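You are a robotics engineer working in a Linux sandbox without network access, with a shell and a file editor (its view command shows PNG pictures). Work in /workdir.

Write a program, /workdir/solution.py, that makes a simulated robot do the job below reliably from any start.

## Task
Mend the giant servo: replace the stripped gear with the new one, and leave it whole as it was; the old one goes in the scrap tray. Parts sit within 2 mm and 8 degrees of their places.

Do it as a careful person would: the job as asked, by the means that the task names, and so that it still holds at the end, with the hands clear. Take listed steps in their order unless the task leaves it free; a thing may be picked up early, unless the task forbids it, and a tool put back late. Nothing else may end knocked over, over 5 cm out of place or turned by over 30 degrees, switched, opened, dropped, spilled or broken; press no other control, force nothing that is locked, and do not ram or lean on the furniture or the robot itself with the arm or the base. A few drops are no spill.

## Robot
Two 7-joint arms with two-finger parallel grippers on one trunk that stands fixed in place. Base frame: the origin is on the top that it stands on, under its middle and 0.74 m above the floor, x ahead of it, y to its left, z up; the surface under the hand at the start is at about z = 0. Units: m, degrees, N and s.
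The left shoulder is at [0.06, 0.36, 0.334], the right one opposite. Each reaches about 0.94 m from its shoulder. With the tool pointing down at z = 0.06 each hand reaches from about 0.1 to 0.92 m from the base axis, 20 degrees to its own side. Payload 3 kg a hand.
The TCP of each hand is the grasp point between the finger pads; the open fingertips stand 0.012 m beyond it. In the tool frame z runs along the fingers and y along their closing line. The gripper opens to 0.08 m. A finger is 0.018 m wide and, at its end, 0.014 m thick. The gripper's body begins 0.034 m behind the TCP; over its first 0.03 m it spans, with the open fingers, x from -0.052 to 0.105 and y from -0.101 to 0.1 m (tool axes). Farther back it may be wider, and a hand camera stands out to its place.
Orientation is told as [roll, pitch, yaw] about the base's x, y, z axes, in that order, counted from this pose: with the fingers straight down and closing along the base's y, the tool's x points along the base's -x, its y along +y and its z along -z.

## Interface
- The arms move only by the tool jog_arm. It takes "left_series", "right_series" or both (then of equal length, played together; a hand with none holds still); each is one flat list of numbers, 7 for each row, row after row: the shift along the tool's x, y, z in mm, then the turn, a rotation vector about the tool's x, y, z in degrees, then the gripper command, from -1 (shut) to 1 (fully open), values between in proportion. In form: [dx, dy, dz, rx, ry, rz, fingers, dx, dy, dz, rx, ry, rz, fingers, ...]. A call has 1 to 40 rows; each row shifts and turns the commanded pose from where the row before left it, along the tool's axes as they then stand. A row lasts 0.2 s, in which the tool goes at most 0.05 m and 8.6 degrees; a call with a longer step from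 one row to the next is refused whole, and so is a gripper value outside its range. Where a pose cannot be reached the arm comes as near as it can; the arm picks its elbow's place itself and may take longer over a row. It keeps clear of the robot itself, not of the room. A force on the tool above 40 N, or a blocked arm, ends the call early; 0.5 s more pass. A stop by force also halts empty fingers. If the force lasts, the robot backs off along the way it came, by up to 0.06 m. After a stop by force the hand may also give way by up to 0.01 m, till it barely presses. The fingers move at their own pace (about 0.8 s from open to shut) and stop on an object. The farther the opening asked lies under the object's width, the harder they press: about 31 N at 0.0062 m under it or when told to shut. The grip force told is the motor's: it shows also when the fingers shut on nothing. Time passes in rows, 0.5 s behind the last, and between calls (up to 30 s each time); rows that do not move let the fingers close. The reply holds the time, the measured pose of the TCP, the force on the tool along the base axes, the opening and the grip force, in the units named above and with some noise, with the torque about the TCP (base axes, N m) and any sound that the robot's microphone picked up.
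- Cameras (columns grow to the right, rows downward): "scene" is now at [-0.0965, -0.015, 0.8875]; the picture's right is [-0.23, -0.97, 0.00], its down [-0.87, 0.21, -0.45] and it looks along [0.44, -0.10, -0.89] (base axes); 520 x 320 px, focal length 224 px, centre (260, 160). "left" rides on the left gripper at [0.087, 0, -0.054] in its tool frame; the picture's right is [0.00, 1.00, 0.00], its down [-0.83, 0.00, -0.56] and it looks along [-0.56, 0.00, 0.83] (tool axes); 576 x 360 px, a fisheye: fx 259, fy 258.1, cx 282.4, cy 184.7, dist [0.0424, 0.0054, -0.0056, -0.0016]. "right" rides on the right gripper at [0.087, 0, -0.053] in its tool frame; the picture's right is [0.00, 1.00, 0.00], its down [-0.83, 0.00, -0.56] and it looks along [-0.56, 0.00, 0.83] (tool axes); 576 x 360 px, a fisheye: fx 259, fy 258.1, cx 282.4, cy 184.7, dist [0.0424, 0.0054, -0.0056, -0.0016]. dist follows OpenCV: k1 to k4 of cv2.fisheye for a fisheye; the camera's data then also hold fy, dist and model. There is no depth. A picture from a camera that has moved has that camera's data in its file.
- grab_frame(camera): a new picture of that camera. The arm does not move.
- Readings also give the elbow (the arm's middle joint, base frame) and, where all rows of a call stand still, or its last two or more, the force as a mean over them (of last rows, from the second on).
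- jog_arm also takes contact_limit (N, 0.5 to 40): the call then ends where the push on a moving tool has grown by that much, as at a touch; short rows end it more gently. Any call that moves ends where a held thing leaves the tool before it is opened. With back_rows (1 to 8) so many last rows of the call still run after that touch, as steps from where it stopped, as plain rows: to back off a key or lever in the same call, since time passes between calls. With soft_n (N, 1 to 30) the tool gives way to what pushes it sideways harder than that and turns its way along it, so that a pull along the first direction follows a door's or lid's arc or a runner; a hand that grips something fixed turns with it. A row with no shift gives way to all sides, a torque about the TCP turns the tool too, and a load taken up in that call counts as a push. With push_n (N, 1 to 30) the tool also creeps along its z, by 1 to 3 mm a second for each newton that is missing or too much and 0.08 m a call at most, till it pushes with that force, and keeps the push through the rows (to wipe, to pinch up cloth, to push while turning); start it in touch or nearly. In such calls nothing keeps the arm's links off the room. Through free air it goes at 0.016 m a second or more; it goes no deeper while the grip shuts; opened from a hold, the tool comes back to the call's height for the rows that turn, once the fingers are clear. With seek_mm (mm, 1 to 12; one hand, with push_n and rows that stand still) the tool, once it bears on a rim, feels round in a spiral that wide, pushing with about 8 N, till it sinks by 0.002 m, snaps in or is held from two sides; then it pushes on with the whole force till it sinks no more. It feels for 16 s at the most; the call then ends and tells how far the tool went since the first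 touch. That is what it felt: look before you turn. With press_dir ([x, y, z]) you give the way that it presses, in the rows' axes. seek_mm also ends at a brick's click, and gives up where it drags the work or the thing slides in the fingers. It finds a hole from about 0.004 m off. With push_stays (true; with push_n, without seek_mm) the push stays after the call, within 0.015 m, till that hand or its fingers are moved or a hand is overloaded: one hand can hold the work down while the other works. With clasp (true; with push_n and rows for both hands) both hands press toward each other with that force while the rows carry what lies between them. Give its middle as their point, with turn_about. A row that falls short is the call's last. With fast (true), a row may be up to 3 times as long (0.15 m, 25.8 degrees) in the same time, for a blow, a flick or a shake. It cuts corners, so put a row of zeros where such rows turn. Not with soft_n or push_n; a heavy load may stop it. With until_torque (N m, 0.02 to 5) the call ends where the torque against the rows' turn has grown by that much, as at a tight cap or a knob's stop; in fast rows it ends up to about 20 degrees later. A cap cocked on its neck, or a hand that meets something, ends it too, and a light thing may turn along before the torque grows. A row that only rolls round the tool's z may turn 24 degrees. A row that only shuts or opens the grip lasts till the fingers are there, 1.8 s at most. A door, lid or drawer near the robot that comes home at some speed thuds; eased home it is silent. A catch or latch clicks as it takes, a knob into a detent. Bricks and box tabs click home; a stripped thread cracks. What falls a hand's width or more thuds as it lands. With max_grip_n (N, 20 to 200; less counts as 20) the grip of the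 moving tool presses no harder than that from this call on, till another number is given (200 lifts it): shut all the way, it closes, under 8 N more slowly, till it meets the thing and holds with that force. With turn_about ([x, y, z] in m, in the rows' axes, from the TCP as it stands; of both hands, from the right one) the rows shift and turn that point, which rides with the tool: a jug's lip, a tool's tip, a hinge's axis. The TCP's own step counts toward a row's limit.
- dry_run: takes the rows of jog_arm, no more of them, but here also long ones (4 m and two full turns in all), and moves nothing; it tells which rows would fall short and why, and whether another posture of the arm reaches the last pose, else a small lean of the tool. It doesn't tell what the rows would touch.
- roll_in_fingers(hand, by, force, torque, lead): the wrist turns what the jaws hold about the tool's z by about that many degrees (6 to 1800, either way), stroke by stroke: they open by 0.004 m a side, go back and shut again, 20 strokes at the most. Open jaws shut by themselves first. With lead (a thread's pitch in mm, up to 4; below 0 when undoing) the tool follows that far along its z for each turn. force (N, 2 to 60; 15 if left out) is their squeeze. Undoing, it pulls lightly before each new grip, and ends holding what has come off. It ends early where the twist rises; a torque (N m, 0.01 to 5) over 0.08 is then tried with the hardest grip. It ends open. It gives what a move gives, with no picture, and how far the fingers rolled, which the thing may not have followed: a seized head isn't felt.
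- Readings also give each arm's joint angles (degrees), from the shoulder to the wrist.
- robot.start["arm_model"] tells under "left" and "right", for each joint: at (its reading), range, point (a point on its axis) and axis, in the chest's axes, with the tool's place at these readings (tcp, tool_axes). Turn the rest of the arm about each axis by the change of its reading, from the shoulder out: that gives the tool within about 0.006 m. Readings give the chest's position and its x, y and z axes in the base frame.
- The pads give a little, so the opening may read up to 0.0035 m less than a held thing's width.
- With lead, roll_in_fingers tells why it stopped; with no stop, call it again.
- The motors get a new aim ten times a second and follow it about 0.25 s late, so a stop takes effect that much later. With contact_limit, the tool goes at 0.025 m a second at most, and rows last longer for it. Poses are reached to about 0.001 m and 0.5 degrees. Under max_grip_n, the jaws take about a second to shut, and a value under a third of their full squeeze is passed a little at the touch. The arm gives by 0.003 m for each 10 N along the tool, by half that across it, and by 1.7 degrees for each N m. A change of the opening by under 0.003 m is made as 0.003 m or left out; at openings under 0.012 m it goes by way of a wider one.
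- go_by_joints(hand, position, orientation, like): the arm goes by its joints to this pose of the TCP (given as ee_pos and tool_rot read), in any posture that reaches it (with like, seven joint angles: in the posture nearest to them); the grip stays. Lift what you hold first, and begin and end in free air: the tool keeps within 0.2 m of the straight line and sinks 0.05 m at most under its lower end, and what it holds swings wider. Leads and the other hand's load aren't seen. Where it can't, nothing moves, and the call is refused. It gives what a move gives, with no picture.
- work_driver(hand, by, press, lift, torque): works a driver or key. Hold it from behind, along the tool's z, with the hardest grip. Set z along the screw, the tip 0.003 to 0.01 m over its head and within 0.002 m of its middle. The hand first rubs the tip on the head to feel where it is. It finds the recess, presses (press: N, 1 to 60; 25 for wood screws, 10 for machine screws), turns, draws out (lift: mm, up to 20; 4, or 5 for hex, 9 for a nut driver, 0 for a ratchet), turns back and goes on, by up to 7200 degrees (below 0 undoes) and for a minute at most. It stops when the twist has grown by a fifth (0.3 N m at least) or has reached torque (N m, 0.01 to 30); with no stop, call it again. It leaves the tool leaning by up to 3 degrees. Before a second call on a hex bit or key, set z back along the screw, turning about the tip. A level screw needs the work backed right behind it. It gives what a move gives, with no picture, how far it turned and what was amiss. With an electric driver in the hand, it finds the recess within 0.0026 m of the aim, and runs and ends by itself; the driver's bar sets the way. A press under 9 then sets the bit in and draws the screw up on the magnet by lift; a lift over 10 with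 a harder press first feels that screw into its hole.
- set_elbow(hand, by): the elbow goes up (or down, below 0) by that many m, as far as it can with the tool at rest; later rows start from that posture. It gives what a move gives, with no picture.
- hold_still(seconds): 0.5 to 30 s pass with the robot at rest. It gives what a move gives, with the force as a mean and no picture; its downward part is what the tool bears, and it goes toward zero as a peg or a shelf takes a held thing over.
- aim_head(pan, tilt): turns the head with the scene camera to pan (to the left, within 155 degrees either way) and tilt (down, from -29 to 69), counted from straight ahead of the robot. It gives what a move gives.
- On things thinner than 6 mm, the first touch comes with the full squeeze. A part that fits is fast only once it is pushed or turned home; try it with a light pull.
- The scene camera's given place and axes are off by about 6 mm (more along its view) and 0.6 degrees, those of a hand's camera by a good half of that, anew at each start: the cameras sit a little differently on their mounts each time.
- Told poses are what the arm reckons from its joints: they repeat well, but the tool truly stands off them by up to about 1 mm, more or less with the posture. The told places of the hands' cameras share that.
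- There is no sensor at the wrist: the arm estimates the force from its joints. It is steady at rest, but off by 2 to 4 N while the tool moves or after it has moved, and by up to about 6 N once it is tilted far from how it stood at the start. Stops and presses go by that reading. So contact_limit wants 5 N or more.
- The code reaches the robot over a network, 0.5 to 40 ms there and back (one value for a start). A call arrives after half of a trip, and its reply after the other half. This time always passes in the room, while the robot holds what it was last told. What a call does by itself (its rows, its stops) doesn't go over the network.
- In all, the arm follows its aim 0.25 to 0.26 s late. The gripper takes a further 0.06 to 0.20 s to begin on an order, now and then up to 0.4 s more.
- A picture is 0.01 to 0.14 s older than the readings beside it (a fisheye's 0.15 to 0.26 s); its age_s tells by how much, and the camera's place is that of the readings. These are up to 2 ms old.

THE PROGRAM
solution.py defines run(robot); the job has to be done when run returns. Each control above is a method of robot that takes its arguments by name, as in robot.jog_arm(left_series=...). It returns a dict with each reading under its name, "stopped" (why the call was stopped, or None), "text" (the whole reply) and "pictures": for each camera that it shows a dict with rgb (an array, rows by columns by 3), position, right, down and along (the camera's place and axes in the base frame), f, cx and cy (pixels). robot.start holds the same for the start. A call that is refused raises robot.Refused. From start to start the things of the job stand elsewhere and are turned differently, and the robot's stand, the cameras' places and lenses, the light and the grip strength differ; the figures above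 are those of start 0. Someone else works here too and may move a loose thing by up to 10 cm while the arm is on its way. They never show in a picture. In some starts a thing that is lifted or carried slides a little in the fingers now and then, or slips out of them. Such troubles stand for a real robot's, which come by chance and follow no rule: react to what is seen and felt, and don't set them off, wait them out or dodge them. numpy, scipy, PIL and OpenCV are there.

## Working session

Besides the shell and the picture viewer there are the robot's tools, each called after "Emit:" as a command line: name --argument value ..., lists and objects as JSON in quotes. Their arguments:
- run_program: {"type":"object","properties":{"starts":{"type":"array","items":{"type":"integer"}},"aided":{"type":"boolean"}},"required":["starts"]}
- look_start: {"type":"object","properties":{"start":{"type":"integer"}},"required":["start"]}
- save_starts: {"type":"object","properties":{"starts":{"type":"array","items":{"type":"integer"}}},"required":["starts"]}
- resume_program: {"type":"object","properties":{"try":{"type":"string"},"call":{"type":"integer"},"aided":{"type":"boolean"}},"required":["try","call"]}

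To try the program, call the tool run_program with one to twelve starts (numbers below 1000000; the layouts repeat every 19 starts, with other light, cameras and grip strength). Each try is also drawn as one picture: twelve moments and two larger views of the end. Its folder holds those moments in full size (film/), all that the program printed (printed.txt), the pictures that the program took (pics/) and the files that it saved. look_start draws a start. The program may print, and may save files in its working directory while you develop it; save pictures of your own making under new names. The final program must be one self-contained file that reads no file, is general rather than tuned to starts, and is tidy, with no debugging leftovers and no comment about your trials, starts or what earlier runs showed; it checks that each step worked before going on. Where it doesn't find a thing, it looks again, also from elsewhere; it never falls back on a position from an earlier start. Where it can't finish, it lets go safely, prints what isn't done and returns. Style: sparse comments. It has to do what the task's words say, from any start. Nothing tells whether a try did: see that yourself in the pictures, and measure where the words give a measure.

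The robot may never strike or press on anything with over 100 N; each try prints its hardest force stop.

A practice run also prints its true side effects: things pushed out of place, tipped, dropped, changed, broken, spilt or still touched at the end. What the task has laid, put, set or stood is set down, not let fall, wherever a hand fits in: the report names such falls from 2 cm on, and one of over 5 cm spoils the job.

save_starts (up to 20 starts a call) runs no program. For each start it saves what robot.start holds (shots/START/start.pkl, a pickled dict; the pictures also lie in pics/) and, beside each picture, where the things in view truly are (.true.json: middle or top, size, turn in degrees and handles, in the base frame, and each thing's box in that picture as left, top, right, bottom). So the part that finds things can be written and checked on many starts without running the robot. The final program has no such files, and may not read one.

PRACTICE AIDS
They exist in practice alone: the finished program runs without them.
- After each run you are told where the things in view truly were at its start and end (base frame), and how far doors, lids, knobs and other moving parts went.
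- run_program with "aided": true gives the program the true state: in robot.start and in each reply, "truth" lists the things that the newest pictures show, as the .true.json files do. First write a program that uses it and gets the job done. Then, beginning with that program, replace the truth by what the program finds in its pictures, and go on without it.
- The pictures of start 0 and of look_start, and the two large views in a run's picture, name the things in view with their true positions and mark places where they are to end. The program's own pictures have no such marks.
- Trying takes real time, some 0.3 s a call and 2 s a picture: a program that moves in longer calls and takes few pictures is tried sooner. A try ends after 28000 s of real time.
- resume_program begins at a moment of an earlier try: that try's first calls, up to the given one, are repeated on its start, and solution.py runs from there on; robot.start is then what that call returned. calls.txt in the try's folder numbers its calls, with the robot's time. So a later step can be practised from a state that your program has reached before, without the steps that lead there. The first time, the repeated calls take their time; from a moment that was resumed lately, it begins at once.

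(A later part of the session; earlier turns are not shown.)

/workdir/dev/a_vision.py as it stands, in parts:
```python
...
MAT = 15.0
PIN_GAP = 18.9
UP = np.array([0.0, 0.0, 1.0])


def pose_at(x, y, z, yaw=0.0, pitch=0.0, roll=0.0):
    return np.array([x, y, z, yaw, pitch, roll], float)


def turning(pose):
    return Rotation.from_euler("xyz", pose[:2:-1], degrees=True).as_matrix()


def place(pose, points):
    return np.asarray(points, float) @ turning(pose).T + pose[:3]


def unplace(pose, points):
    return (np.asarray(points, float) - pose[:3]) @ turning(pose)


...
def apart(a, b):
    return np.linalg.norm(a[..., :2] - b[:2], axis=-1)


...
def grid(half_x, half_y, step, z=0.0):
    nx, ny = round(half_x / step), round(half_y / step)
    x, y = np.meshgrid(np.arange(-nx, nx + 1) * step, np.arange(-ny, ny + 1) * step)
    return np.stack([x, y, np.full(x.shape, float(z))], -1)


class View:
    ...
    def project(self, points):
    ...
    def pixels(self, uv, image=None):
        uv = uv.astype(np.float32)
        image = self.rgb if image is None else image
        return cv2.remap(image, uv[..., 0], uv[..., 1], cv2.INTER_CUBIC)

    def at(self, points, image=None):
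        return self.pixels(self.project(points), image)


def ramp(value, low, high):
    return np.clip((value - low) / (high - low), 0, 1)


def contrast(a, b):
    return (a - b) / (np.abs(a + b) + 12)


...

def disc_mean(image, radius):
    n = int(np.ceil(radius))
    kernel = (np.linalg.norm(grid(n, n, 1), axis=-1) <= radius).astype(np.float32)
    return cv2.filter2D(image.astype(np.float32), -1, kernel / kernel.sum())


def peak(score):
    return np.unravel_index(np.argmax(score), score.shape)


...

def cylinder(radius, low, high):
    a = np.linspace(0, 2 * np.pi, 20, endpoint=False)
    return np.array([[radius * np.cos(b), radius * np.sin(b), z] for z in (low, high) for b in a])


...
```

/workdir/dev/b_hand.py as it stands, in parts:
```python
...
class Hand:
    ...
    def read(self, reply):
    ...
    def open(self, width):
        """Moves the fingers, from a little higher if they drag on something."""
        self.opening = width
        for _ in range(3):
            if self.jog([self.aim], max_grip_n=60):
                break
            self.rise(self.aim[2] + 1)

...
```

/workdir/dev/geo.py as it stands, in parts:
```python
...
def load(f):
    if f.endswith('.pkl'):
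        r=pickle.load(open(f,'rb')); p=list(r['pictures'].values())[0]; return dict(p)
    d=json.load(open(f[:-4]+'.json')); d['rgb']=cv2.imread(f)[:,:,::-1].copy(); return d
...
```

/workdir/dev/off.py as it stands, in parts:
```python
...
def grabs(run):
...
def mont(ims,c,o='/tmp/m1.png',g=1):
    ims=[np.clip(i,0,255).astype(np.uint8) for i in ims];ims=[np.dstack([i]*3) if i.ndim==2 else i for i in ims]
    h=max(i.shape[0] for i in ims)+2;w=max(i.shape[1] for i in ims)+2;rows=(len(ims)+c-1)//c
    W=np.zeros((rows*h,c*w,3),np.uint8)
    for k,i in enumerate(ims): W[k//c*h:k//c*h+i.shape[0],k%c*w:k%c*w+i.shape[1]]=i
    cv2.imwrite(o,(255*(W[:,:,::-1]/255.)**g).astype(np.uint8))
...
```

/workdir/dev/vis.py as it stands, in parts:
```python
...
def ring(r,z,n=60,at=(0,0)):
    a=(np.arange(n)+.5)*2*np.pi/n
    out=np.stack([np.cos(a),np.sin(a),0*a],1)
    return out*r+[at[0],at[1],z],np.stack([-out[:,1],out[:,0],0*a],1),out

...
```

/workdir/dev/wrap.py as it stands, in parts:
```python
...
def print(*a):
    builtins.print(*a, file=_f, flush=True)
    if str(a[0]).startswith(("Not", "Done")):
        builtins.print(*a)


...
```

View /tmp/m1.png

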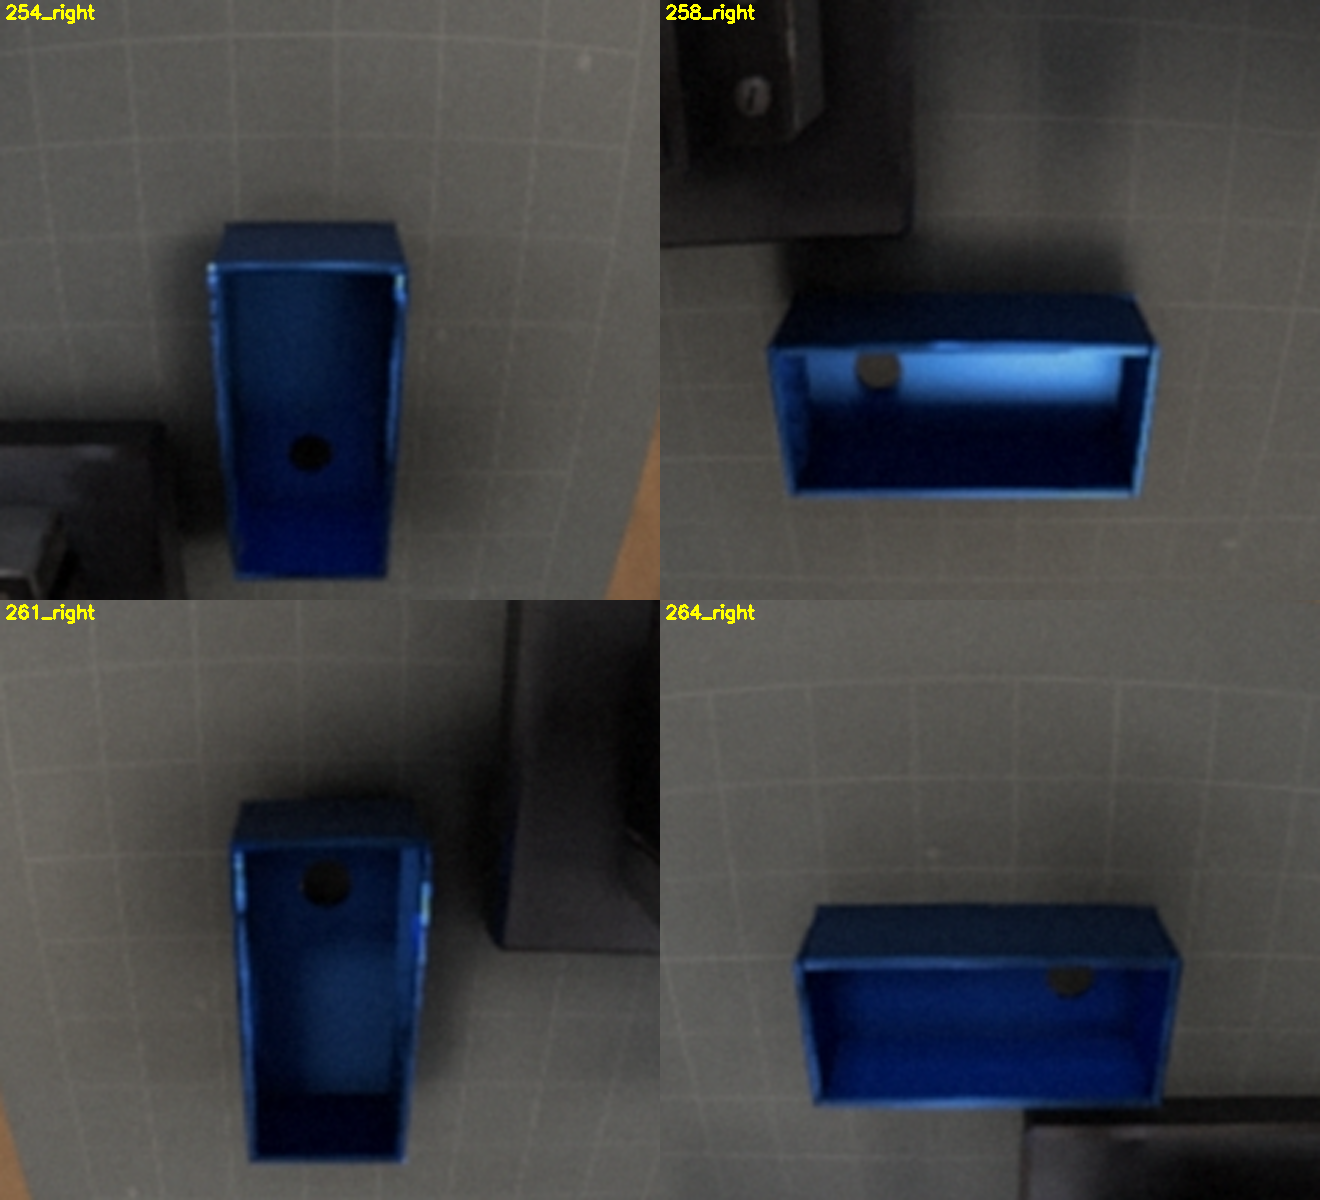

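```bash
cd /workdir; mkdir -p dev/v3; cp dev/a_vision.py dev/b_hand.py dev/c_job.py dev/wrap.py dev/v3/
python3 - <<'E'
s=open('dev/a_vision.py').read()
i=s.index('def cylinder(radius')
s=s[:i]+'''def ring(radius, z, along=0.0, step=1.5):
    """Points of a level circle, each followed by the circle's direction there."""
    a = np.linspace(0, 2 * np.pi, int(2 * np.pi * radius / step), endpoint=False)
    out = np.stack([np.cos(a), np.sin(a), 0 * a], 1)
    return np.hstack([out * radius + [along, 0, z], np.cross(UP, out)])


def rod(start, end):
    way = np.subtract(end, start)
    length = np.linalg.norm(way)
    return np.linspace([*start, *way / length], [*end, *way / length], int(length / 1.5) + 2)[1:-1]


class Turned:
    """A stack of cylinders, each given as radius, low and high."""

    leanings = [(yaw, pitch, 0) for pitch in range(0, 181, 15)
                for yaw in np.linspace(0, 360, 1 + int(18 * np.sin(np.radians(pitch))), endpoint=False)]

    def __init__(self, *drums):
        self.drums = drums
        self.rims = np.vstack([ring(radius, z) for radius, *ends in drums for z in ends])

    def edges(self, eye):
        side = np.cross(UP, eye) / (np.linalg.norm(eye[:2]) + 1e-9)
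        return np.vstack([self.rims] + [rod(side * r + low * UP, side * r + high * UP)
                                        for radius, low, high in self.drums for r in (-radius, radius)])

    def inside(self, points):
        r, z = np.hypot(points[..., 0], points[..., 1]), points[..., 2]
        return np.any([(r < radius - 0.1) & (z > low) & (z < high) for radius, low, high in self.drums], 0)


class Shell:
    """A thin box, open below, with a hole in its top."""

    leanings = [(yaw, pitch, roll) for yaw in range(0, 360, 10)
                for pitch, roll in ((0, 0), (0, 90), (0, 180), (0, -90), (89.9, 0), (-89.9, 0))]

    def __init__(self, half_x, half_y, high):
        self.half = np.array([half_x, half_y, high / 2])
        corners = [np.array([x, y, z]) for x in (-half_x, half_x) for y in (-half_y, half_y) for z in (0, high)]
        rods = [rod(a, b) for a in corners for b in corners if np.sum(a != b) == 1 and np.all(a <= b)]
        self.rims = np.vstack(rods + [ring(5, high, -PIN_GAP, 0.4)])

    def edges(self, eye):
        return self.rims

    def inside(self, points):
        depth = self.half - np.abs(points - self.half * UP)
        wall = (depth[..., :2].min(-1) < 2) | (points[..., 2] > 2 * self.half[2] - 2)
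        return wall & (depth.min(-1) > 0.1) & (apart(points, np.array([-PIN_GAP, 0])) > 8)


def edge_field(view):
    """The edges of a picture as unit vectors at twice their angle, the stronger the longer."""
    image = cv2.GaussianBlur(np.log(view.rgb + 20), (0, 0), 0.9)
    dy, dx = np.gradient(image, axis=(0, 1))
    field = np.stack([(dy * dy - dx * dx).mean(2), -2 * (dx * dy).mean(2)], -1)
    around = cv2.GaussianBlur(np.linalg.norm(field, axis=2), (0, 0), 1.8)
    return field / (1.5 * around[..., None] + 2e-4)


def seen_edges(view, shape, pose):
    """The points of a shape's edges that the view shows, and the edge field due there."""
    eye = unplace(pose, view.eye)
    points, ways = np.hsplit(shape.edges(eye), 2)
    ray = (eye - points) / np.linalg.norm(eye - points, axis=1, keepdims=True)
    free = ~shape.inside(points[:, None] + np.arange(0.7, 45, 1.4)[:, None] * ray[:, None]).any(1)
    points, ways = points[free], ways[free]
    way = view.project(place(pose, points + ways)) - view.project(place(pose, points))
    angle = 2 * np.arctan2(way[:, 1], way[:, 0])
    length = np.linalg.norm(np.cross(ways, ray[free]), axis=1, keepdims=True)
    return points, length * np.stack([np.cos(angle), np.sin(angle)], 1)


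def match_shape(views, shape, near, reach=20):
    """The pose, in any leaning, at which most of a shape's edges show; also their share."""
    fields = [edge_field(view) for view in views]
    middle = shape.rims[:, 2].max() / 2 * UP
    steps = np.arange(-reach, reach + 1, 1.5)
    places = np.stack(np.meshgrid(steps, steps, steps), -1).reshape(len(steps), -1, 3) + near
    half, span, scans = 80, 60, []
    for view, field in zip(views, fields):
        centre, soft = view.project(near), cv2.GaussianBlur(field, (0, 0), 1.2)
        patch = view.pixels(centre + grid(half + span, half + span, 1)[..., :2], soft)
        scans.append((view, centre, patch, view.project(places) - centre + span))

    def posed(x):
        return x - pose_at(*turning(x) @ middle)

    def scan(leaning):
        pose, total = posed(np.r_[near, leaning]), 0
        for view, centre, patch, lookup in scans:
            points, due = seen_edges(view, shape, pose)
            uv = np.rint(view.project(place(pose, points)) - centre).astype(int).clip(-half, half)
            size = np.abs(uv).max()
            stamp = np.zeros((2 * size + 1, 2 * size + 1, 2), np.float32)
            np.add.at(stamp, (uv[:, 1] + size, uv[:, 0] + size), due)
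            crop = slice(half - size, len(patch) - half + size)
            score = cv2.matchTemplate(patch[crop, crop], stamp, cv2.TM_CCORR)
            total += view.pixels(lookup, score) - 0.15 * np.linalg.norm(due, axis=1).sum()
        return total.max(), np.r_[places[peak(total)], leaning]

    def nudged(x, step):
        turn = Rotation.from_rotvec(3 * step[3:], degrees=True).as_matrix() @ turning(x)
        return np.r_[x[:3] + step[:3], Rotation.from_matrix(turn).as_euler("xyz", degrees=True)[::-1]]

    def shown(x, seen):
        return sum(np.sum(view.at(place(posed(x), points)[None], field)[0] * due)
                   for view, field, (points, due) in zip(views, fields, seen))

    def refine(x):
        for _ in range(2):
            seen = [seen_edges(view, shape, posed(x)) for view in views]
            simplex = np.vstack([np.zeros(6), 1.5 * np.eye(6)])
            x = nudged(x, minimize(lambda step: -shown(nudged(x, step), seen), np.zeros(6), method="Nelder-Mead",
                                   options=dict(initial_simplex=simplex, xatol=0.1, fatol=1)).x)
        length = sum(np.linalg.norm(due, axis=1).sum() for _, due in seen)
        return shown(x, seen) - 0.25 * length, posed(x), shown(x, seen) / length

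    ranked = sorted(map(scan, shape.leanings), key=lambda entry: -entry[0])
    return sorted((refine(x) for _, x in ranked[:6]), key=lambda entry: -entry[0])


steel = yellow = brown = white = None
'''
open('dev/a_vision.py','w').write(s)
E
cat > dev/t7.py <<'E'
exec(open('/workdir/dev/off.py').read())
import time
gear=lambda disc=5,hub=5.8,h=10:Turned((14.2,0,disc),(hub,disc,h))
SH={'servo wheel':Turned((8,0,6.2),(15.85,6.2,12.5)),'gear cover':Shell(36.6,17.15,28),'output gear':gear(6,4.5,22),'brass gear':gear(),'stripped gear':gear(),'new gear':gear()}
def tilt(pose): return np.degrees(np.arccos(np.clip(turning(pose)[2, 2], -1, 1)))
def cases():
    for run in ['runs/024_start6','runs/024_start9','runs/023_start1']:
        G=grabs(run);cur=[]
        if run.endswith('023_start1'):
            m=[n[3] for e in json.load(open(run+'/log.json')) for n in e.get('notes',[]) if n[0]=='servo' and len(n)>3]
        for e in G+[{}]:
            n=[n for n in e.get('notes',[]) if n[0]=='view']
            if n: cur.append((e,n[0]))
            elif cur: yield run,cur[0][1][1],np.array(cur[-1][1][2]),[view(e) for e,_ in cur]; cur=[]
if __name__=='__main__':
  rng=np.random.default_rng(0)
  for run,name,t,views in cases():
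    t0=time.time();sh=SH[name]
    res=match_shape(views,sh,t[:3]+rng.uniform(-10,10,3))
    h=sh.rims[:,2].max()
    print(run[5:],name,t,'%.1fs'%(time.time()-t0))
    last=None
    for sc,p,share in res:
        key=(round(tilt(p)/20),round(sc/15))
        if last is None or abs(tilt(p)-last)>15 or name=='gear cover': print('     %.0f %.2f'%(sc,share),place(p,h/2*UP)-t[:3],'tilt %.0f yaw %.0f'%(tilt(p),p[3]))
        if last is None: last=tilt(p)
E
python3 dev/t7.py
```

```text
024_start6 new gear [255. -40.  30. -90.   0.] 2.5s
     247 0.76 [ 0.45 -0.61  0.37] tilt 3 yaw 71
     229 0.94 [ 0.61 -0.41 -4.75] tilt 180 yaw -179
     228 0.94 [ 0.62 -0.41 -4.79] tilt 180 yaw 107
024_start6 output gear [355.  12.  26. -90.   0.] 2.8s
     259 0.81 [ 1.22 -0.95  0.34] tilt 1 yaw 72
     126 0.52 [ 2.64 -4.18 -0.18] tilt 24 yaw -81
024_start6 gear cover [355. 202.  29. -90.   0.] 7.3s
     896 1.02 [ 0.68 -0.68 -0.09] tilt 1 yaw 90
     896 1.02 [ 0.68 -0.67 -0.03] tilt 1 yaw 89
     896 1.02 [ 0.68 -0.68 -0.02] tilt 1 yaw 89
     578 0.75 [ 0.74 -0.7   0.09] tilt 1 yaw -90
     577 0.76 [ 0.76 -0.75  0.12] tilt 179 yaw -90
     568 0.76 [ 0.73 -0.76 -0.02] tilt 179 yaw 90
024_start6 gear cover [348. 207.  29. -32.   0.] 7.1s
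     837 1.09 [ 0.35 -0.83 -0.44] tilt 0 yaw 148
     836 1.09 [ 0.34 -0.86 -0.42] tilt 1 yaw 148
     836 1.09 [ 0.38 -0.84 -0.38] tilt 0 yaw 148
     508 0.79 [ 0.41 -0.91 -0.34] tilt 179 yaw 148
     506 0.80 [ 0.34 -0.9  -0.28] tilt 179 yaw -32
     491 0.74 [ 0.43 -0.87 -0.36] tilt 1 yaw -32
024_start6 output gear [ 358. -119.   28.   52.  120.] 3.0s
     115 0.58 [0.31 0.05 0.24] tilt 118 yaw -77
     44 0.38 [ 12.57   5.34 -19.81] tilt 166 yaw -174
     42 0.38 [ 12.51   5.08 -20.04] tilt 166 yaw -172
     41 0.37 [ 12.71   5.14 -19.79] tilt 165 yaw 119
     30 0.34 [ 12.5    2.62 -17.05] tilt 164 yaw 143
     17 0.29 [11.17  0.63 -3.94] tilt 19 yaw -62
024_start6 servo wheel [355.  12.  22. 179. 180.] 2.9s
     307 0.79 [ 0.88 -0.81  0.  ] tilt 180 yaw 36
     258 0.95 [ 0.97 -0.78 -6.35] tilt 1 yaw 1
024_start6 brass gear [ 355. -108.   46.  -86.   19.] 2.8s
     202 0.68 [ 0.72 -0.15  0.41] tilt 18 yaw 73
     175 0.79 [ 1.29 -1.79 -4.61] tilt 162 yaw 111
     138 0.69 [ 1.26 -1.23 -3.3 ] tilt 150 yaw 100
024_start6 stripped gear [355. -38.  20. 179. 180.] 2.6s
     194 0.84 [ 1.19 -0.95 -0.06] tilt 173 yaw -33
     146 0.55 [ 1.13 -1.04  6.  ] tilt 0 yaw 1
024_start9 new gear [255. -40.  30. -90.   0.] 2.7s
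     265 0.80 [0.18 0.56 0.44] tilt 0 yaw 142
024_start9 output gear [287.  -2.  26. -90.   0.] 3.0s
     262 0.82 [ 0.42  0.49 -0.12] tilt 0 yaw -4
024_start9 gear cover [347. 197.  29. -90.   0.] 6.9s
     1012 1.12 [ 0.44  0.78 -0.4 ] tilt 0 yaw 90
     1010 1.12 [ 0.48  0.78 -0.4 ] tilt 0 yaw 90
     673 0.85 [ 0.44  0.85 -0.34] tilt 180 yaw -90
     664 0.82 [ 0.41  0.76 -0.32] tilt 0 yaw -90
     657 0.84 [ 0.43  0.83 -0.32] tilt 180 yaw 90
     341 0.60 [ 3.16  0.69 -3.23] tilt 88 yaw 90
024_start9 gear cover [352. 172.  29. -84.   0.] 7.0s
     1003 1.11 [ 0.65  0.46 -0.68] tilt 0 yaw 95
     1002 1.11 [ 0.68  0.45 -0.67] tilt 0 yaw 95
     1002 1.11 [ 0.66  0.45 -0.65] tilt 0 yaw 95
     647 0.82 [ 0.62  0.49 -0.78] tilt 180 yaw 95
     642 0.80 [ 0.62  0.59 -0.63] tilt 0 yaw -85
     636 0.81 [ 0.64  0.5  -0.72] tilt 180 yaw -85
024_start9 output gear [ 347. -109.   28.   67.  119.] 3.0s
     19 0.31 [-9.16 -3.23  8.08] tilt 117 yaw 169
     5 0.26 [-5.39 -1.42 -8.64] tilt 151 yaw -18
     1 0.25 [ 2.65 -0.85 -8.16] tilt 156 yaw -112
     -0 0.25 [-1.34 -0.46 -6.61] tilt 150 yaw -32
024_start9 servo wheel [ 344. -154.   26. -101.    0.] 2.7s
     271 0.98 [ 0.18  0.35 -0.49] tilt 4 yaw -144
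     222 0.64 [0.25 0.73 5.59] tilt 177 yaw 179
024_start9 brass gear [ 470.   58.    5. -169.    0.] 2.7s
     281 0.84 [ 0.13 -0.09 -0.4 ] tilt 3 yaw -143
     255 1.02 [ 0.06  0.01 -5.69] tilt 179 yaw 112
     255 1.02 [ 0.06  0.02 -5.69] tilt 178 yaw 180
024_start9 stripped gear [286. 220.  20. -89.   0.] 2.7s
     260 0.79 [ 0.49  0.62 -0.78] tilt 7 yaw -141
     222 0.92 [ 1.    0.46 -6.31] tilt 174 yaw 179
023_start1 brass gear [288.   2.  20.  -2. 180.] 2.9s
     239 0.97 [-0.85  0.08 -0.29] tilt 176 yaw -34
     202 0.67 [-1.16  0.07  4.79] tilt 4 yaw -0
     202 0.67 [-1.18  0.05  4.8 ] tilt 4 yaw -1
023_start1 servo wheel [348.  13.  22. -15. 180.] 3.1s
     358 0.87 [-0.64  0.35 -0.5 ] tilt 179 yaw 179
023_start1 gear cover [348. 183.  29. -90. 180.] 7.0s
     527 0.81 [-1.89  0.57 -0.09] tilt 177 yaw 90
     357 0.61 [-1.51  0.27 -0.9 ] tilt 3 yaw 89
     333 0.60 [-2.    0.03 -2.75] tilt 179 yaw -90
     304 0.55 [-1.53  0.56 -1.04] tilt 2 yaw -90
     288 0.64 [-1.15  1.63 -3.92] tilt 88 yaw 90
     268 0.61 [-1.14  1.64 -4.2 ] tilt 92 yaw -90
```

```bash
cd /workdir; python3 - <<'E'
s=open('dev/a_vision.py').read()
s=s.replace('''    """A stack of cylinders, each given as radius, low and high."""
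''','''    """A stack of cylinders (radius, low, high) with the mouths of its bore (radius, z)."""
''')
s=s.replace('''    def __init__(self, *drums):
        self.drums = drums
        self.rims = np.vstack([ring(radius, z) for radius, *ends in drums for z in ends])
''','''    def __init__(self, drums, mouths):
        self.drums = drums
        self.rims = np.vstack([ring(radius, z) for radius, *ends in drums for z in ends]
                              + [ring(radius, z, step=0.5) for radius, z in mouths])
''')
open('dev/a_vision.py','w').write(s)
s=open('dev/t7.py').read()
s=s.replace("Turned((14.2,0,disc),(hub,disc,h))","Turned([(14.2,0,disc),(hub,disc,h)],[(1.5,0),(1.5,10)][:1+(h==10)])").replace("Turned((8,0,6.2),(15.85,6.2,12.5))","Turned([(8,0,6.2),(15.85,6.2,12.5)],[(4.6,0)])")
s=s.replace("    t0=time.time()","    if name=='gear cover': continue\n    t0=time.time()")
open('dev/t7.py','w').write(s)
E
python3 dev/t7.py; cat > /tmp/l4.py <<'E'
__name__='x'
exec(open('/workdir/dev/t7.py').read())
ims=[]
for run,name,t,views in cases():
    if name=='output gear' and t[4]>100:
        sh=SH[name]
        res=match_shape(views,sh,t[:3],3)
        for sc,p,share in res: print('     %.0f %.2f'%(sc,share),place(p,11*UP)-t[:3],'tilt %.0f yaw %.0f'%(tilt(p),p[3]))
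        p=res[0][1]
        for v in views:
            c=v.project(t[:3]);g=grid(35,35,0.2)[...,:2]+c
            im=v.pixels(g).clip(0,255).astype(np.uint8).copy();f=v.pixels(g,edge_field(v))
            for q in (v.project(place(p,seen_edges(v,sh,p)[0]))-c+35)*5: cv2.circle(im,tuple(int(k) for k in q),1,(0,255,0),-1)
            hsv=np.dstack([np.degrees(np.arctan2(f[...,1],f[...,0]))%360/2,f[...,0]*0+255,np.linalg.norm(f,axis=2).clip(0,1.2)*210]).astype(np.uint8)
            ims+=[im,cv2.cvtColor(hsv,cv2.COLOR_HSV2RGB)]
mont(ims,4)
E
python3 /tmp/l4.py
```

```text
024_start6 new gear [255. -40.  30. -90.   0.] 2.5s
     308 0.81 [ 0.61 -0.38  0.59] tilt 0 yaw -143
     234 0.84 [ 0.64 -0.38 -4.92] tilt 179 yaw -180
     234 0.84 [ 0.63 -0.39 -4.92] tilt 180 yaw 108
024_start6 output gear [355.  12.  26. -90.   0.] 2.8s
     259 0.81 [ 1.22 -0.95  0.34] tilt 1 yaw 72
     126 0.52 [ 2.64 -4.18 -0.18] tilt 24 yaw -81
024_start6 output gear [ 358. -119.   28.   52.  120.] 3.1s
     131 0.58 [0.46 0.1  0.46] tilt 119 yaw -67
     25 0.31 [-16.61   5.07 -13.91] tilt 73 yaw -111
     23 0.30 [ 9.23  0.92 -4.52] tilt 25 yaw -65
     21 0.30 [ 9.53  0.91 -4.44] tilt 24 yaw -114
     10 0.27 [-17.38  -6.54 -20.43] tilt 73 yaw 26
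     -12 0.22 [-13.82   4.42 -13.96] tilt 54 yaw -80
024_start6 servo wheel [355.  12.  22. 179. 180.] 3.1s
     494 0.88 [ 0.81 -0.74 -0.38] tilt 179 yaw 35
024_start6 brass gear [ 355. -108.   46.  -86.   19.] 2.9s
     265 0.75 [ 0.67 -0.09  0.38] tilt 19 yaw 148
     163 0.67 [ 1.49 -1.81 -4.34] tilt 162 yaw 110
     163 0.67 [ 1.44 -1.84 -4.33] tilt 162 yaw 97
024_start6 stripped gear [355. -38.  20. 179. 180.] 2.9s
     259 0.90 [ 1.33 -1.04  0.38] tilt 174 yaw 39
024_start9 new gear [255. -40.  30. -90.   0.] 2.7s
     333 0.86 [0.25 0.54 0.38] tilt 1 yaw 70
     258 0.90 [ 0.22  0.55 -5.07] tilt 180 yaw -36
     257 0.90 [ 0.22  0.54 -5.09] tilt 180 yaw -179
024_start9 output gear [287.  -2.  26. -90.   0.] 2.5s
     262 0.82 [ 0.41  0.51 -0.13] tilt 0 yaw 71
     123 0.54 [ 2.41 -0.43 -3.7 ] tilt 24 yaw -45
024_start9 output gear [ 347. -109.   28.   67.  119.] 2.2s
     117 0.55 [0.14 0.05 0.44] tilt 117 yaw -84
     34 0.34 [ -5.02   0.82 -11.09] tilt 73 yaw -79
     1 0.25 [-2.67 -2.68 -4.97] tilt 74 yaw -78
024_start9 servo wheel [ 344. -154.   26. -101.    0.] 2.3s
     270 0.98 [ 0.17  0.35 -0.48] tilt 3 yaw -144
     167 0.46 [0.27 0.75 5.91] tilt 176 yaw 179
024_start9 brass gear [ 470.   58.    5. -169.    0.] 2.3s
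     324 0.85 [-0.02 -0.06  0.01] tilt 2 yaw -144
     236 0.85 [ 0.03 -0.02 -5.7 ] tilt 178 yaw 180
     201 0.75 [ 0.62 -0.28 -7.03] tilt 168 yaw -177
024_start9 stripped gear [286. 220.  20. -89.   0.] 2.4s
     300 0.80 [1.09 0.4  0.37] tilt 2 yaw -144
     227 0.82 [ 0.98  0.41 -6.22] tilt 174 yaw 179
023_start1 brass gear [288.   2.  20.  -2. 180.] 2.7s
     310 1.02 [-0.79  0.09 -0.29] tilt 176 yaw -36
     184 0.58 [-1.12  0.08  4.99] tilt 3 yaw 2
023_start1 servo wheel [348.  13.  22. -15. 180.] 2.8s
     522 0.91 [-0.7   0.33 -0.78] tilt 179 yaw -179
     133 0.59 [0.46 0.12 0.51] tilt 119 yaw -63
     132 0.59 [0.46 0.12 0.56] tilt 119 yaw -99
     130 0.58 [0.43 0.18 0.4 ] tilt 118 yaw -64
     127 0.57 [0.42 0.2  0.44] tilt 118 yaw -89
     -6 0.24 [-1.18 -2.88  2.31] tilt 27 yaw -163
     -10 0.23 [ 4.14 -3.07  3.05] tilt 41 yaw 3
     117 0.55 [0.13 0.04 0.46] tilt 117 yaw -84
     117 0.55 [0.19 0.06 0.47] tilt 117 yaw -69
     115 0.54 [0.22 0.05 0.52] tilt 117 yaw -83
     12 0.28 [-2.12 -2.46 -4.06] tilt 71 yaw -91
     9 0.27 [-3.03  3.41  0.25] tilt 117 yaw 98
     -6 0.24 [-1.   -2.96 -2.4 ] tilt 175 yaw -177
```

View /tmp/m1.png

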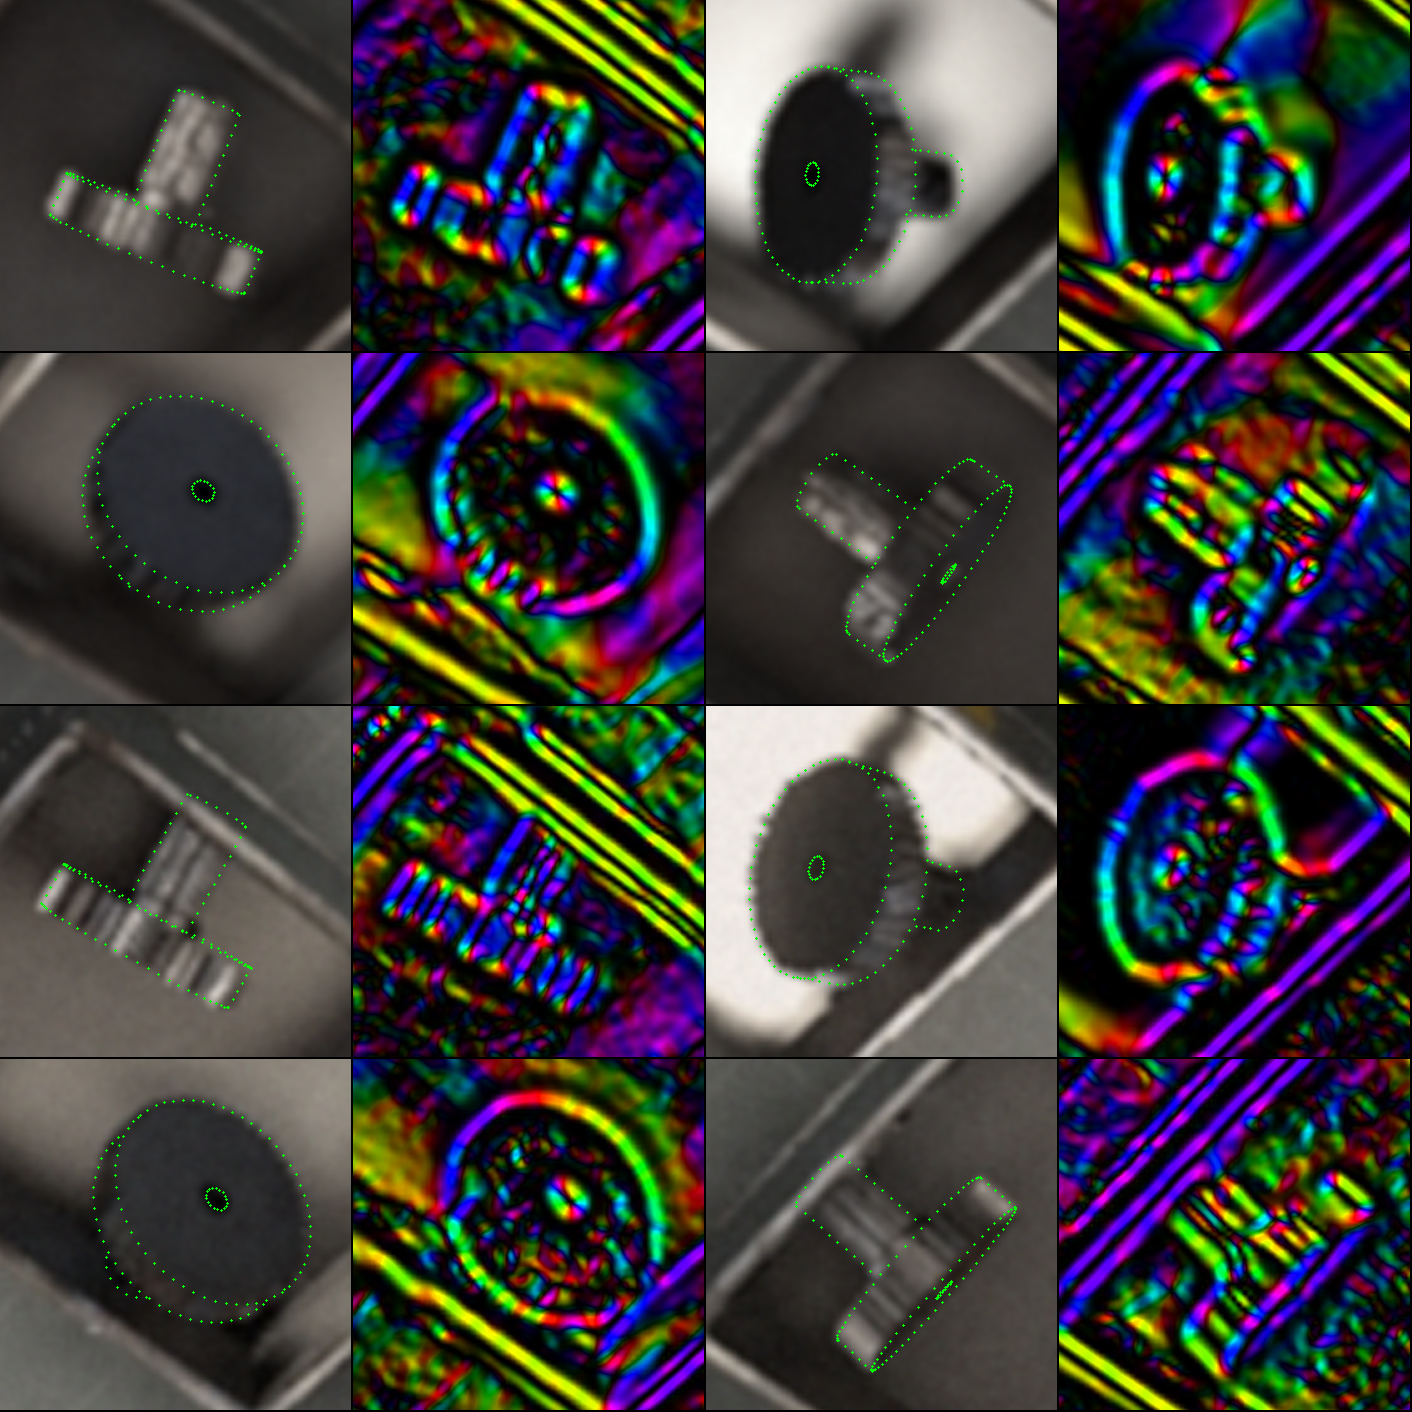

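```bash
cd /workdir; python3 - <<'E'
s=open('dev/a_vision.py').read()
s=s.replace('''range(0, 181, 15)
                for yaw in np.linspace(0, 360, 1 + int(18 * np.sin''','''range(0, 181, 12)
                for yaw in np.linspace(0, 360, 1 + int(27 * np.sin''')
s=s.replace("return sorted((refine(x) for _, x in ranked[:6]), key=lambda entry: -entry[0])","return sorted((refine(x) for _, x in ranked[:10]), key=lambda entry: -entry[0])")
s=s.replace('''

steel = yellow = brown = white = None
''','')
s=s.replace('''def disc_mean(image''','''def yellow(c):
    r, g, b = np.moveaxis(c, -1, 0)
    glare = ramp(g, 190, 220) * ramp(contrast(g, b), 0.07, 0.14)
    return np.maximum(ramp(contrast(g, b), 0.2, 0.32), glare) * ramp(contrast(r, g), 0.35, 0.25)


def brown(c):
    r, g, b = np.moveaxis(c, -1, 0)
    return (ramp(contrast(r, g), 0.05, 0.1) * ramp(contrast(r, g), 0.28, 0.22)
            * ramp(contrast(g, b), 0.28, 0.2) * ramp(g, 115, 95))


def grey(c):
    return ramp(contrast(c.max(-1), c.min(-1)), 0.18, 0.11)


def white(c):
    return grey(c) * ramp(c.mean(-1), 110, 135)


def disc_mean(image''')
s=s.replace('''    def at(self, points, image=None):
        return self.pixels(self.project(points), image)
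''','''    def at(self, points, image=None):
        return self.pixels(self.project(points), image)

    def balanced(self, board):
        """The picture, scaled so that the board is of a standard grey."""
        uv = self.project(place(board, grid(*BOARD, 10)))
        shown = (np.abs(uv / self.centre - [1, 0.7]) < [0.9, 0.7]).all(-1)
        return self.rgb * 90 / (np.median(self.pixels(uv)[shown], 0) + 1) if shown.any() else self.rgb
''')
s=s.replace('''PIN_GAP = 18.9
''','''PIN_GAP = 18.9
PLATE, TRAY, BOARD = (65, 40), (34, 44), (120, 330)
''')
s=s.replace('''def ring(radius, z''','''def relief(rgb):
    """How a top view differs from its surroundings."""
    around = cv2.medianBlur(rgb.clip(0, 255).astype(np.uint8), 61)
    return cv2.GaussianBlur(np.log((rgb.clip(0) + 20) / (around + np.float32(20))), (0, 0), 1.0)


def ring(radius, z''')
open('dev/a_vision.py','w').write(s)
E
cat > dev/t8.py <<'E'
__name__='x'
exec(open('/workdir/dev/t7.py').read())
COL={'servo wheel':red,'gear cover':blue,'output gear':grey,'brass gear':yellow,'stripped gear':brown,'new gear':white}
def cands(v,board,colour,ref):
    pts=place(board,grid(220,420,2,7))
    rgb=v.at(pts,v.balanced(board).astype(np.float32));rel=relief(rgb)
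    odd=ramp(np.abs(rel).max(2),0.04,0.2)
    if ref is not None: odd=np.minimum(odd,ramp(np.abs(rel-ref).max(2),0.04,0.2))
    on=(np.abs(unplace(board,pts)[...,:2])<BOARD).all(-1)
    score=disc_mean(colour(rgb)*odd,6)*(0.6+0.4*on)
    return pts,score,rel,rgb
ims=[]
for run in ['runs/024_start6','runs/024_start9']+R16:
    G=grabs(run);ref=None;first=True
    for k,e in enumerate(G):
        n=[n for n in e.get('notes',[]) if n[0]=='survey']
        if run in R16:
            if k>0: continue
            n=[['survey','new gear',e['truth']['new gear']]]
        if not n: continue
        s=e['truth']['giant servo'];board=pose_at(s[0]+40,s[1],MAT);v=view(e)
        name,t=n[0][1:3]
        pts,score,rel,rgb=cands(v,board,COL[name],ref)
        if ref is None: ref=rel
        for o,q in e['truth'].items():
            if o in COL and o!=name and q[2]<60: score[apart(pts,np.array(q[:2]))<(40 if o=='gear cover' else 18)]=0
        if run not in R16: ims.append(np.hstack([rgb,np.dstack([score*255]*3)]))
        out=[]
        for _ in range(4):
            b=peak(score);out.append('%.2f(%.0f)'%(score[b],apart(pts[b],np.array(t[:2]))));score=score*(apart(pts,pts[b])>30)
        print(run[5:],name,out)
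mont(ims,4)
E
python3 dev/t8.py; cat > /tmp/l5.py <<'E'
__name__='x'
exec(open('/workdir/dev/t7.py').read())
rng=np.random.default_rng(1)
for run,name,t,views in cases():
    if name=='output gear' and t[4]>100:
      for k in range(4):
        sh=SH[name];t0=time.time()
        res=match_shape(views,sh,t[:3]+rng.uniform(-14,14,3))
        print([int(r[0]) for r in res],time.time()-t0)
E
python3 /tmp/l5.py
```

```text
024_start6 new gear ['1.00(4)', '0.60(278)', '0.60(254)', '0.60(262)']
024_start6 output gear ['0.99(82)', '0.86(6)', '0.70(169)', '0.69(103)']
024_start6 gear cover ['1.00(24)', '1.00(18)', '1.00(20)', '0.87(42)']
024_start6 gear cover ['1.00(28)', '1.00(6)', '1.00(29)', '0.92(25)']
024_start6 output gear ['0.98(201)', '0.83(6)', '0.77(209)', '0.65(26)']
024_start6 servo wheel ['1.00(4)', '0.06(27)', '0.03(555)', '0.02(27)']
024_start6 brass gear ['0.80(27)', '0.20(57)', '0.17(226)', '0.16(7)']
024_start6 stripped gear ['0.99(3)', '0.32(339)', '0.25(163)', '0.21(162)']
024_start9 new gear ['0.98(4)', '0.40(531)', '0.19(298)', '0.18(285)']
024_start9 output gear ['0.97(4)', '0.91(77)', '0.89(107)', '0.85(127)']
024_start9 gear cover ['1.00(21)', '0.83(13)', '0.71(43)', '0.43(20)']
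024_start9 gear cover ['0.89(26)', '0.76(16)', '0.48(40)', '0.42(29)']
024_start9 output gear ['0.90(195)', '0.84(14)', '0.83(230)', '0.74(184)']
024_start9 servo wheel ['1.00(12)', '0.23(18)', '0.04(29)', '0.02(275)']
024_start9 brass gear ['0.60(15)', '0.21(193)', '0.07(206)', '0.03(184)']
024_start9 stripped gear ['1.00(2)', '0.35(149)', '0.34(185)', '0.32(125)']
016_start1 new gear ['0.99(4)', '0.60(225)', '0.60(220)', '0.60(240)']
016_start2 new gear ['0.97(6)', '0.60(249)', '0.60(232)', '0.60(230)']
016_start3 new gear ['0.98(3)', '0.60(288)', '0.60(258)', '0.60(268)']
016_start4 new gear ['0.98(4)', '0.60(254)', '0.60(254)', '0.60(261)']
016_start5 new gear ['0.95(6)', '0.60(259)', '0.60(242)', '0.60(233)']
016_start6 new gear ['1.00(6)', '0.60(276)', '0.60(252)', '0.60(243)']
016_start7 new gear ['0.97(4)', '0.60(214)', '0.60(214)', '0.60(207)']
016_start8 new gear ['0.99(6)', '0.60(218)', '0.60(218)', '0.60(235)']
016_start9 new gear ['0.95(4)', '0.37(532)', '0.37(365)', '0.26(394)']
016_start13 new gear ['0.96(4)', '0.60(295)', '0.60(264)', '0.60(247)']
016_start15 new gear ['0.95(4)', '0.59(267)', '0.59(287)', '0.45(301)']
016_start19 new gear ['1.00(6)', '0.60(259)', '0.60(309)', '0.60(361)']
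[131, 58, 53, 37, 35, 29, 25, 25, 18, 16] 4.497798204421997
[134, 132, 35, 35, 25, 22, 14, 11, 9, -2] 4.78384256362915
[133, 132, 35, 24, 21, 15, 12, 5, 5, -3] 4.439491271972656
[132, 129, 129, 38, 16, 12, 11, -1, -3, -5] 4.43806791305542
[116, 116, 115, 46, 35, 32, 0, -2, -4, -4] 4.3587799072265625
[117, 116, 41, 41, 31, 9, 5, 2, 0, -29] 4.449155330657959
[118, 116, 115, 69, 35, 31, 20, 13, 8, -6] 4.467918157577515
[116, 115, 13, 7, 6, 4, 2, 0, -1, -10] 4.381110191345215
```

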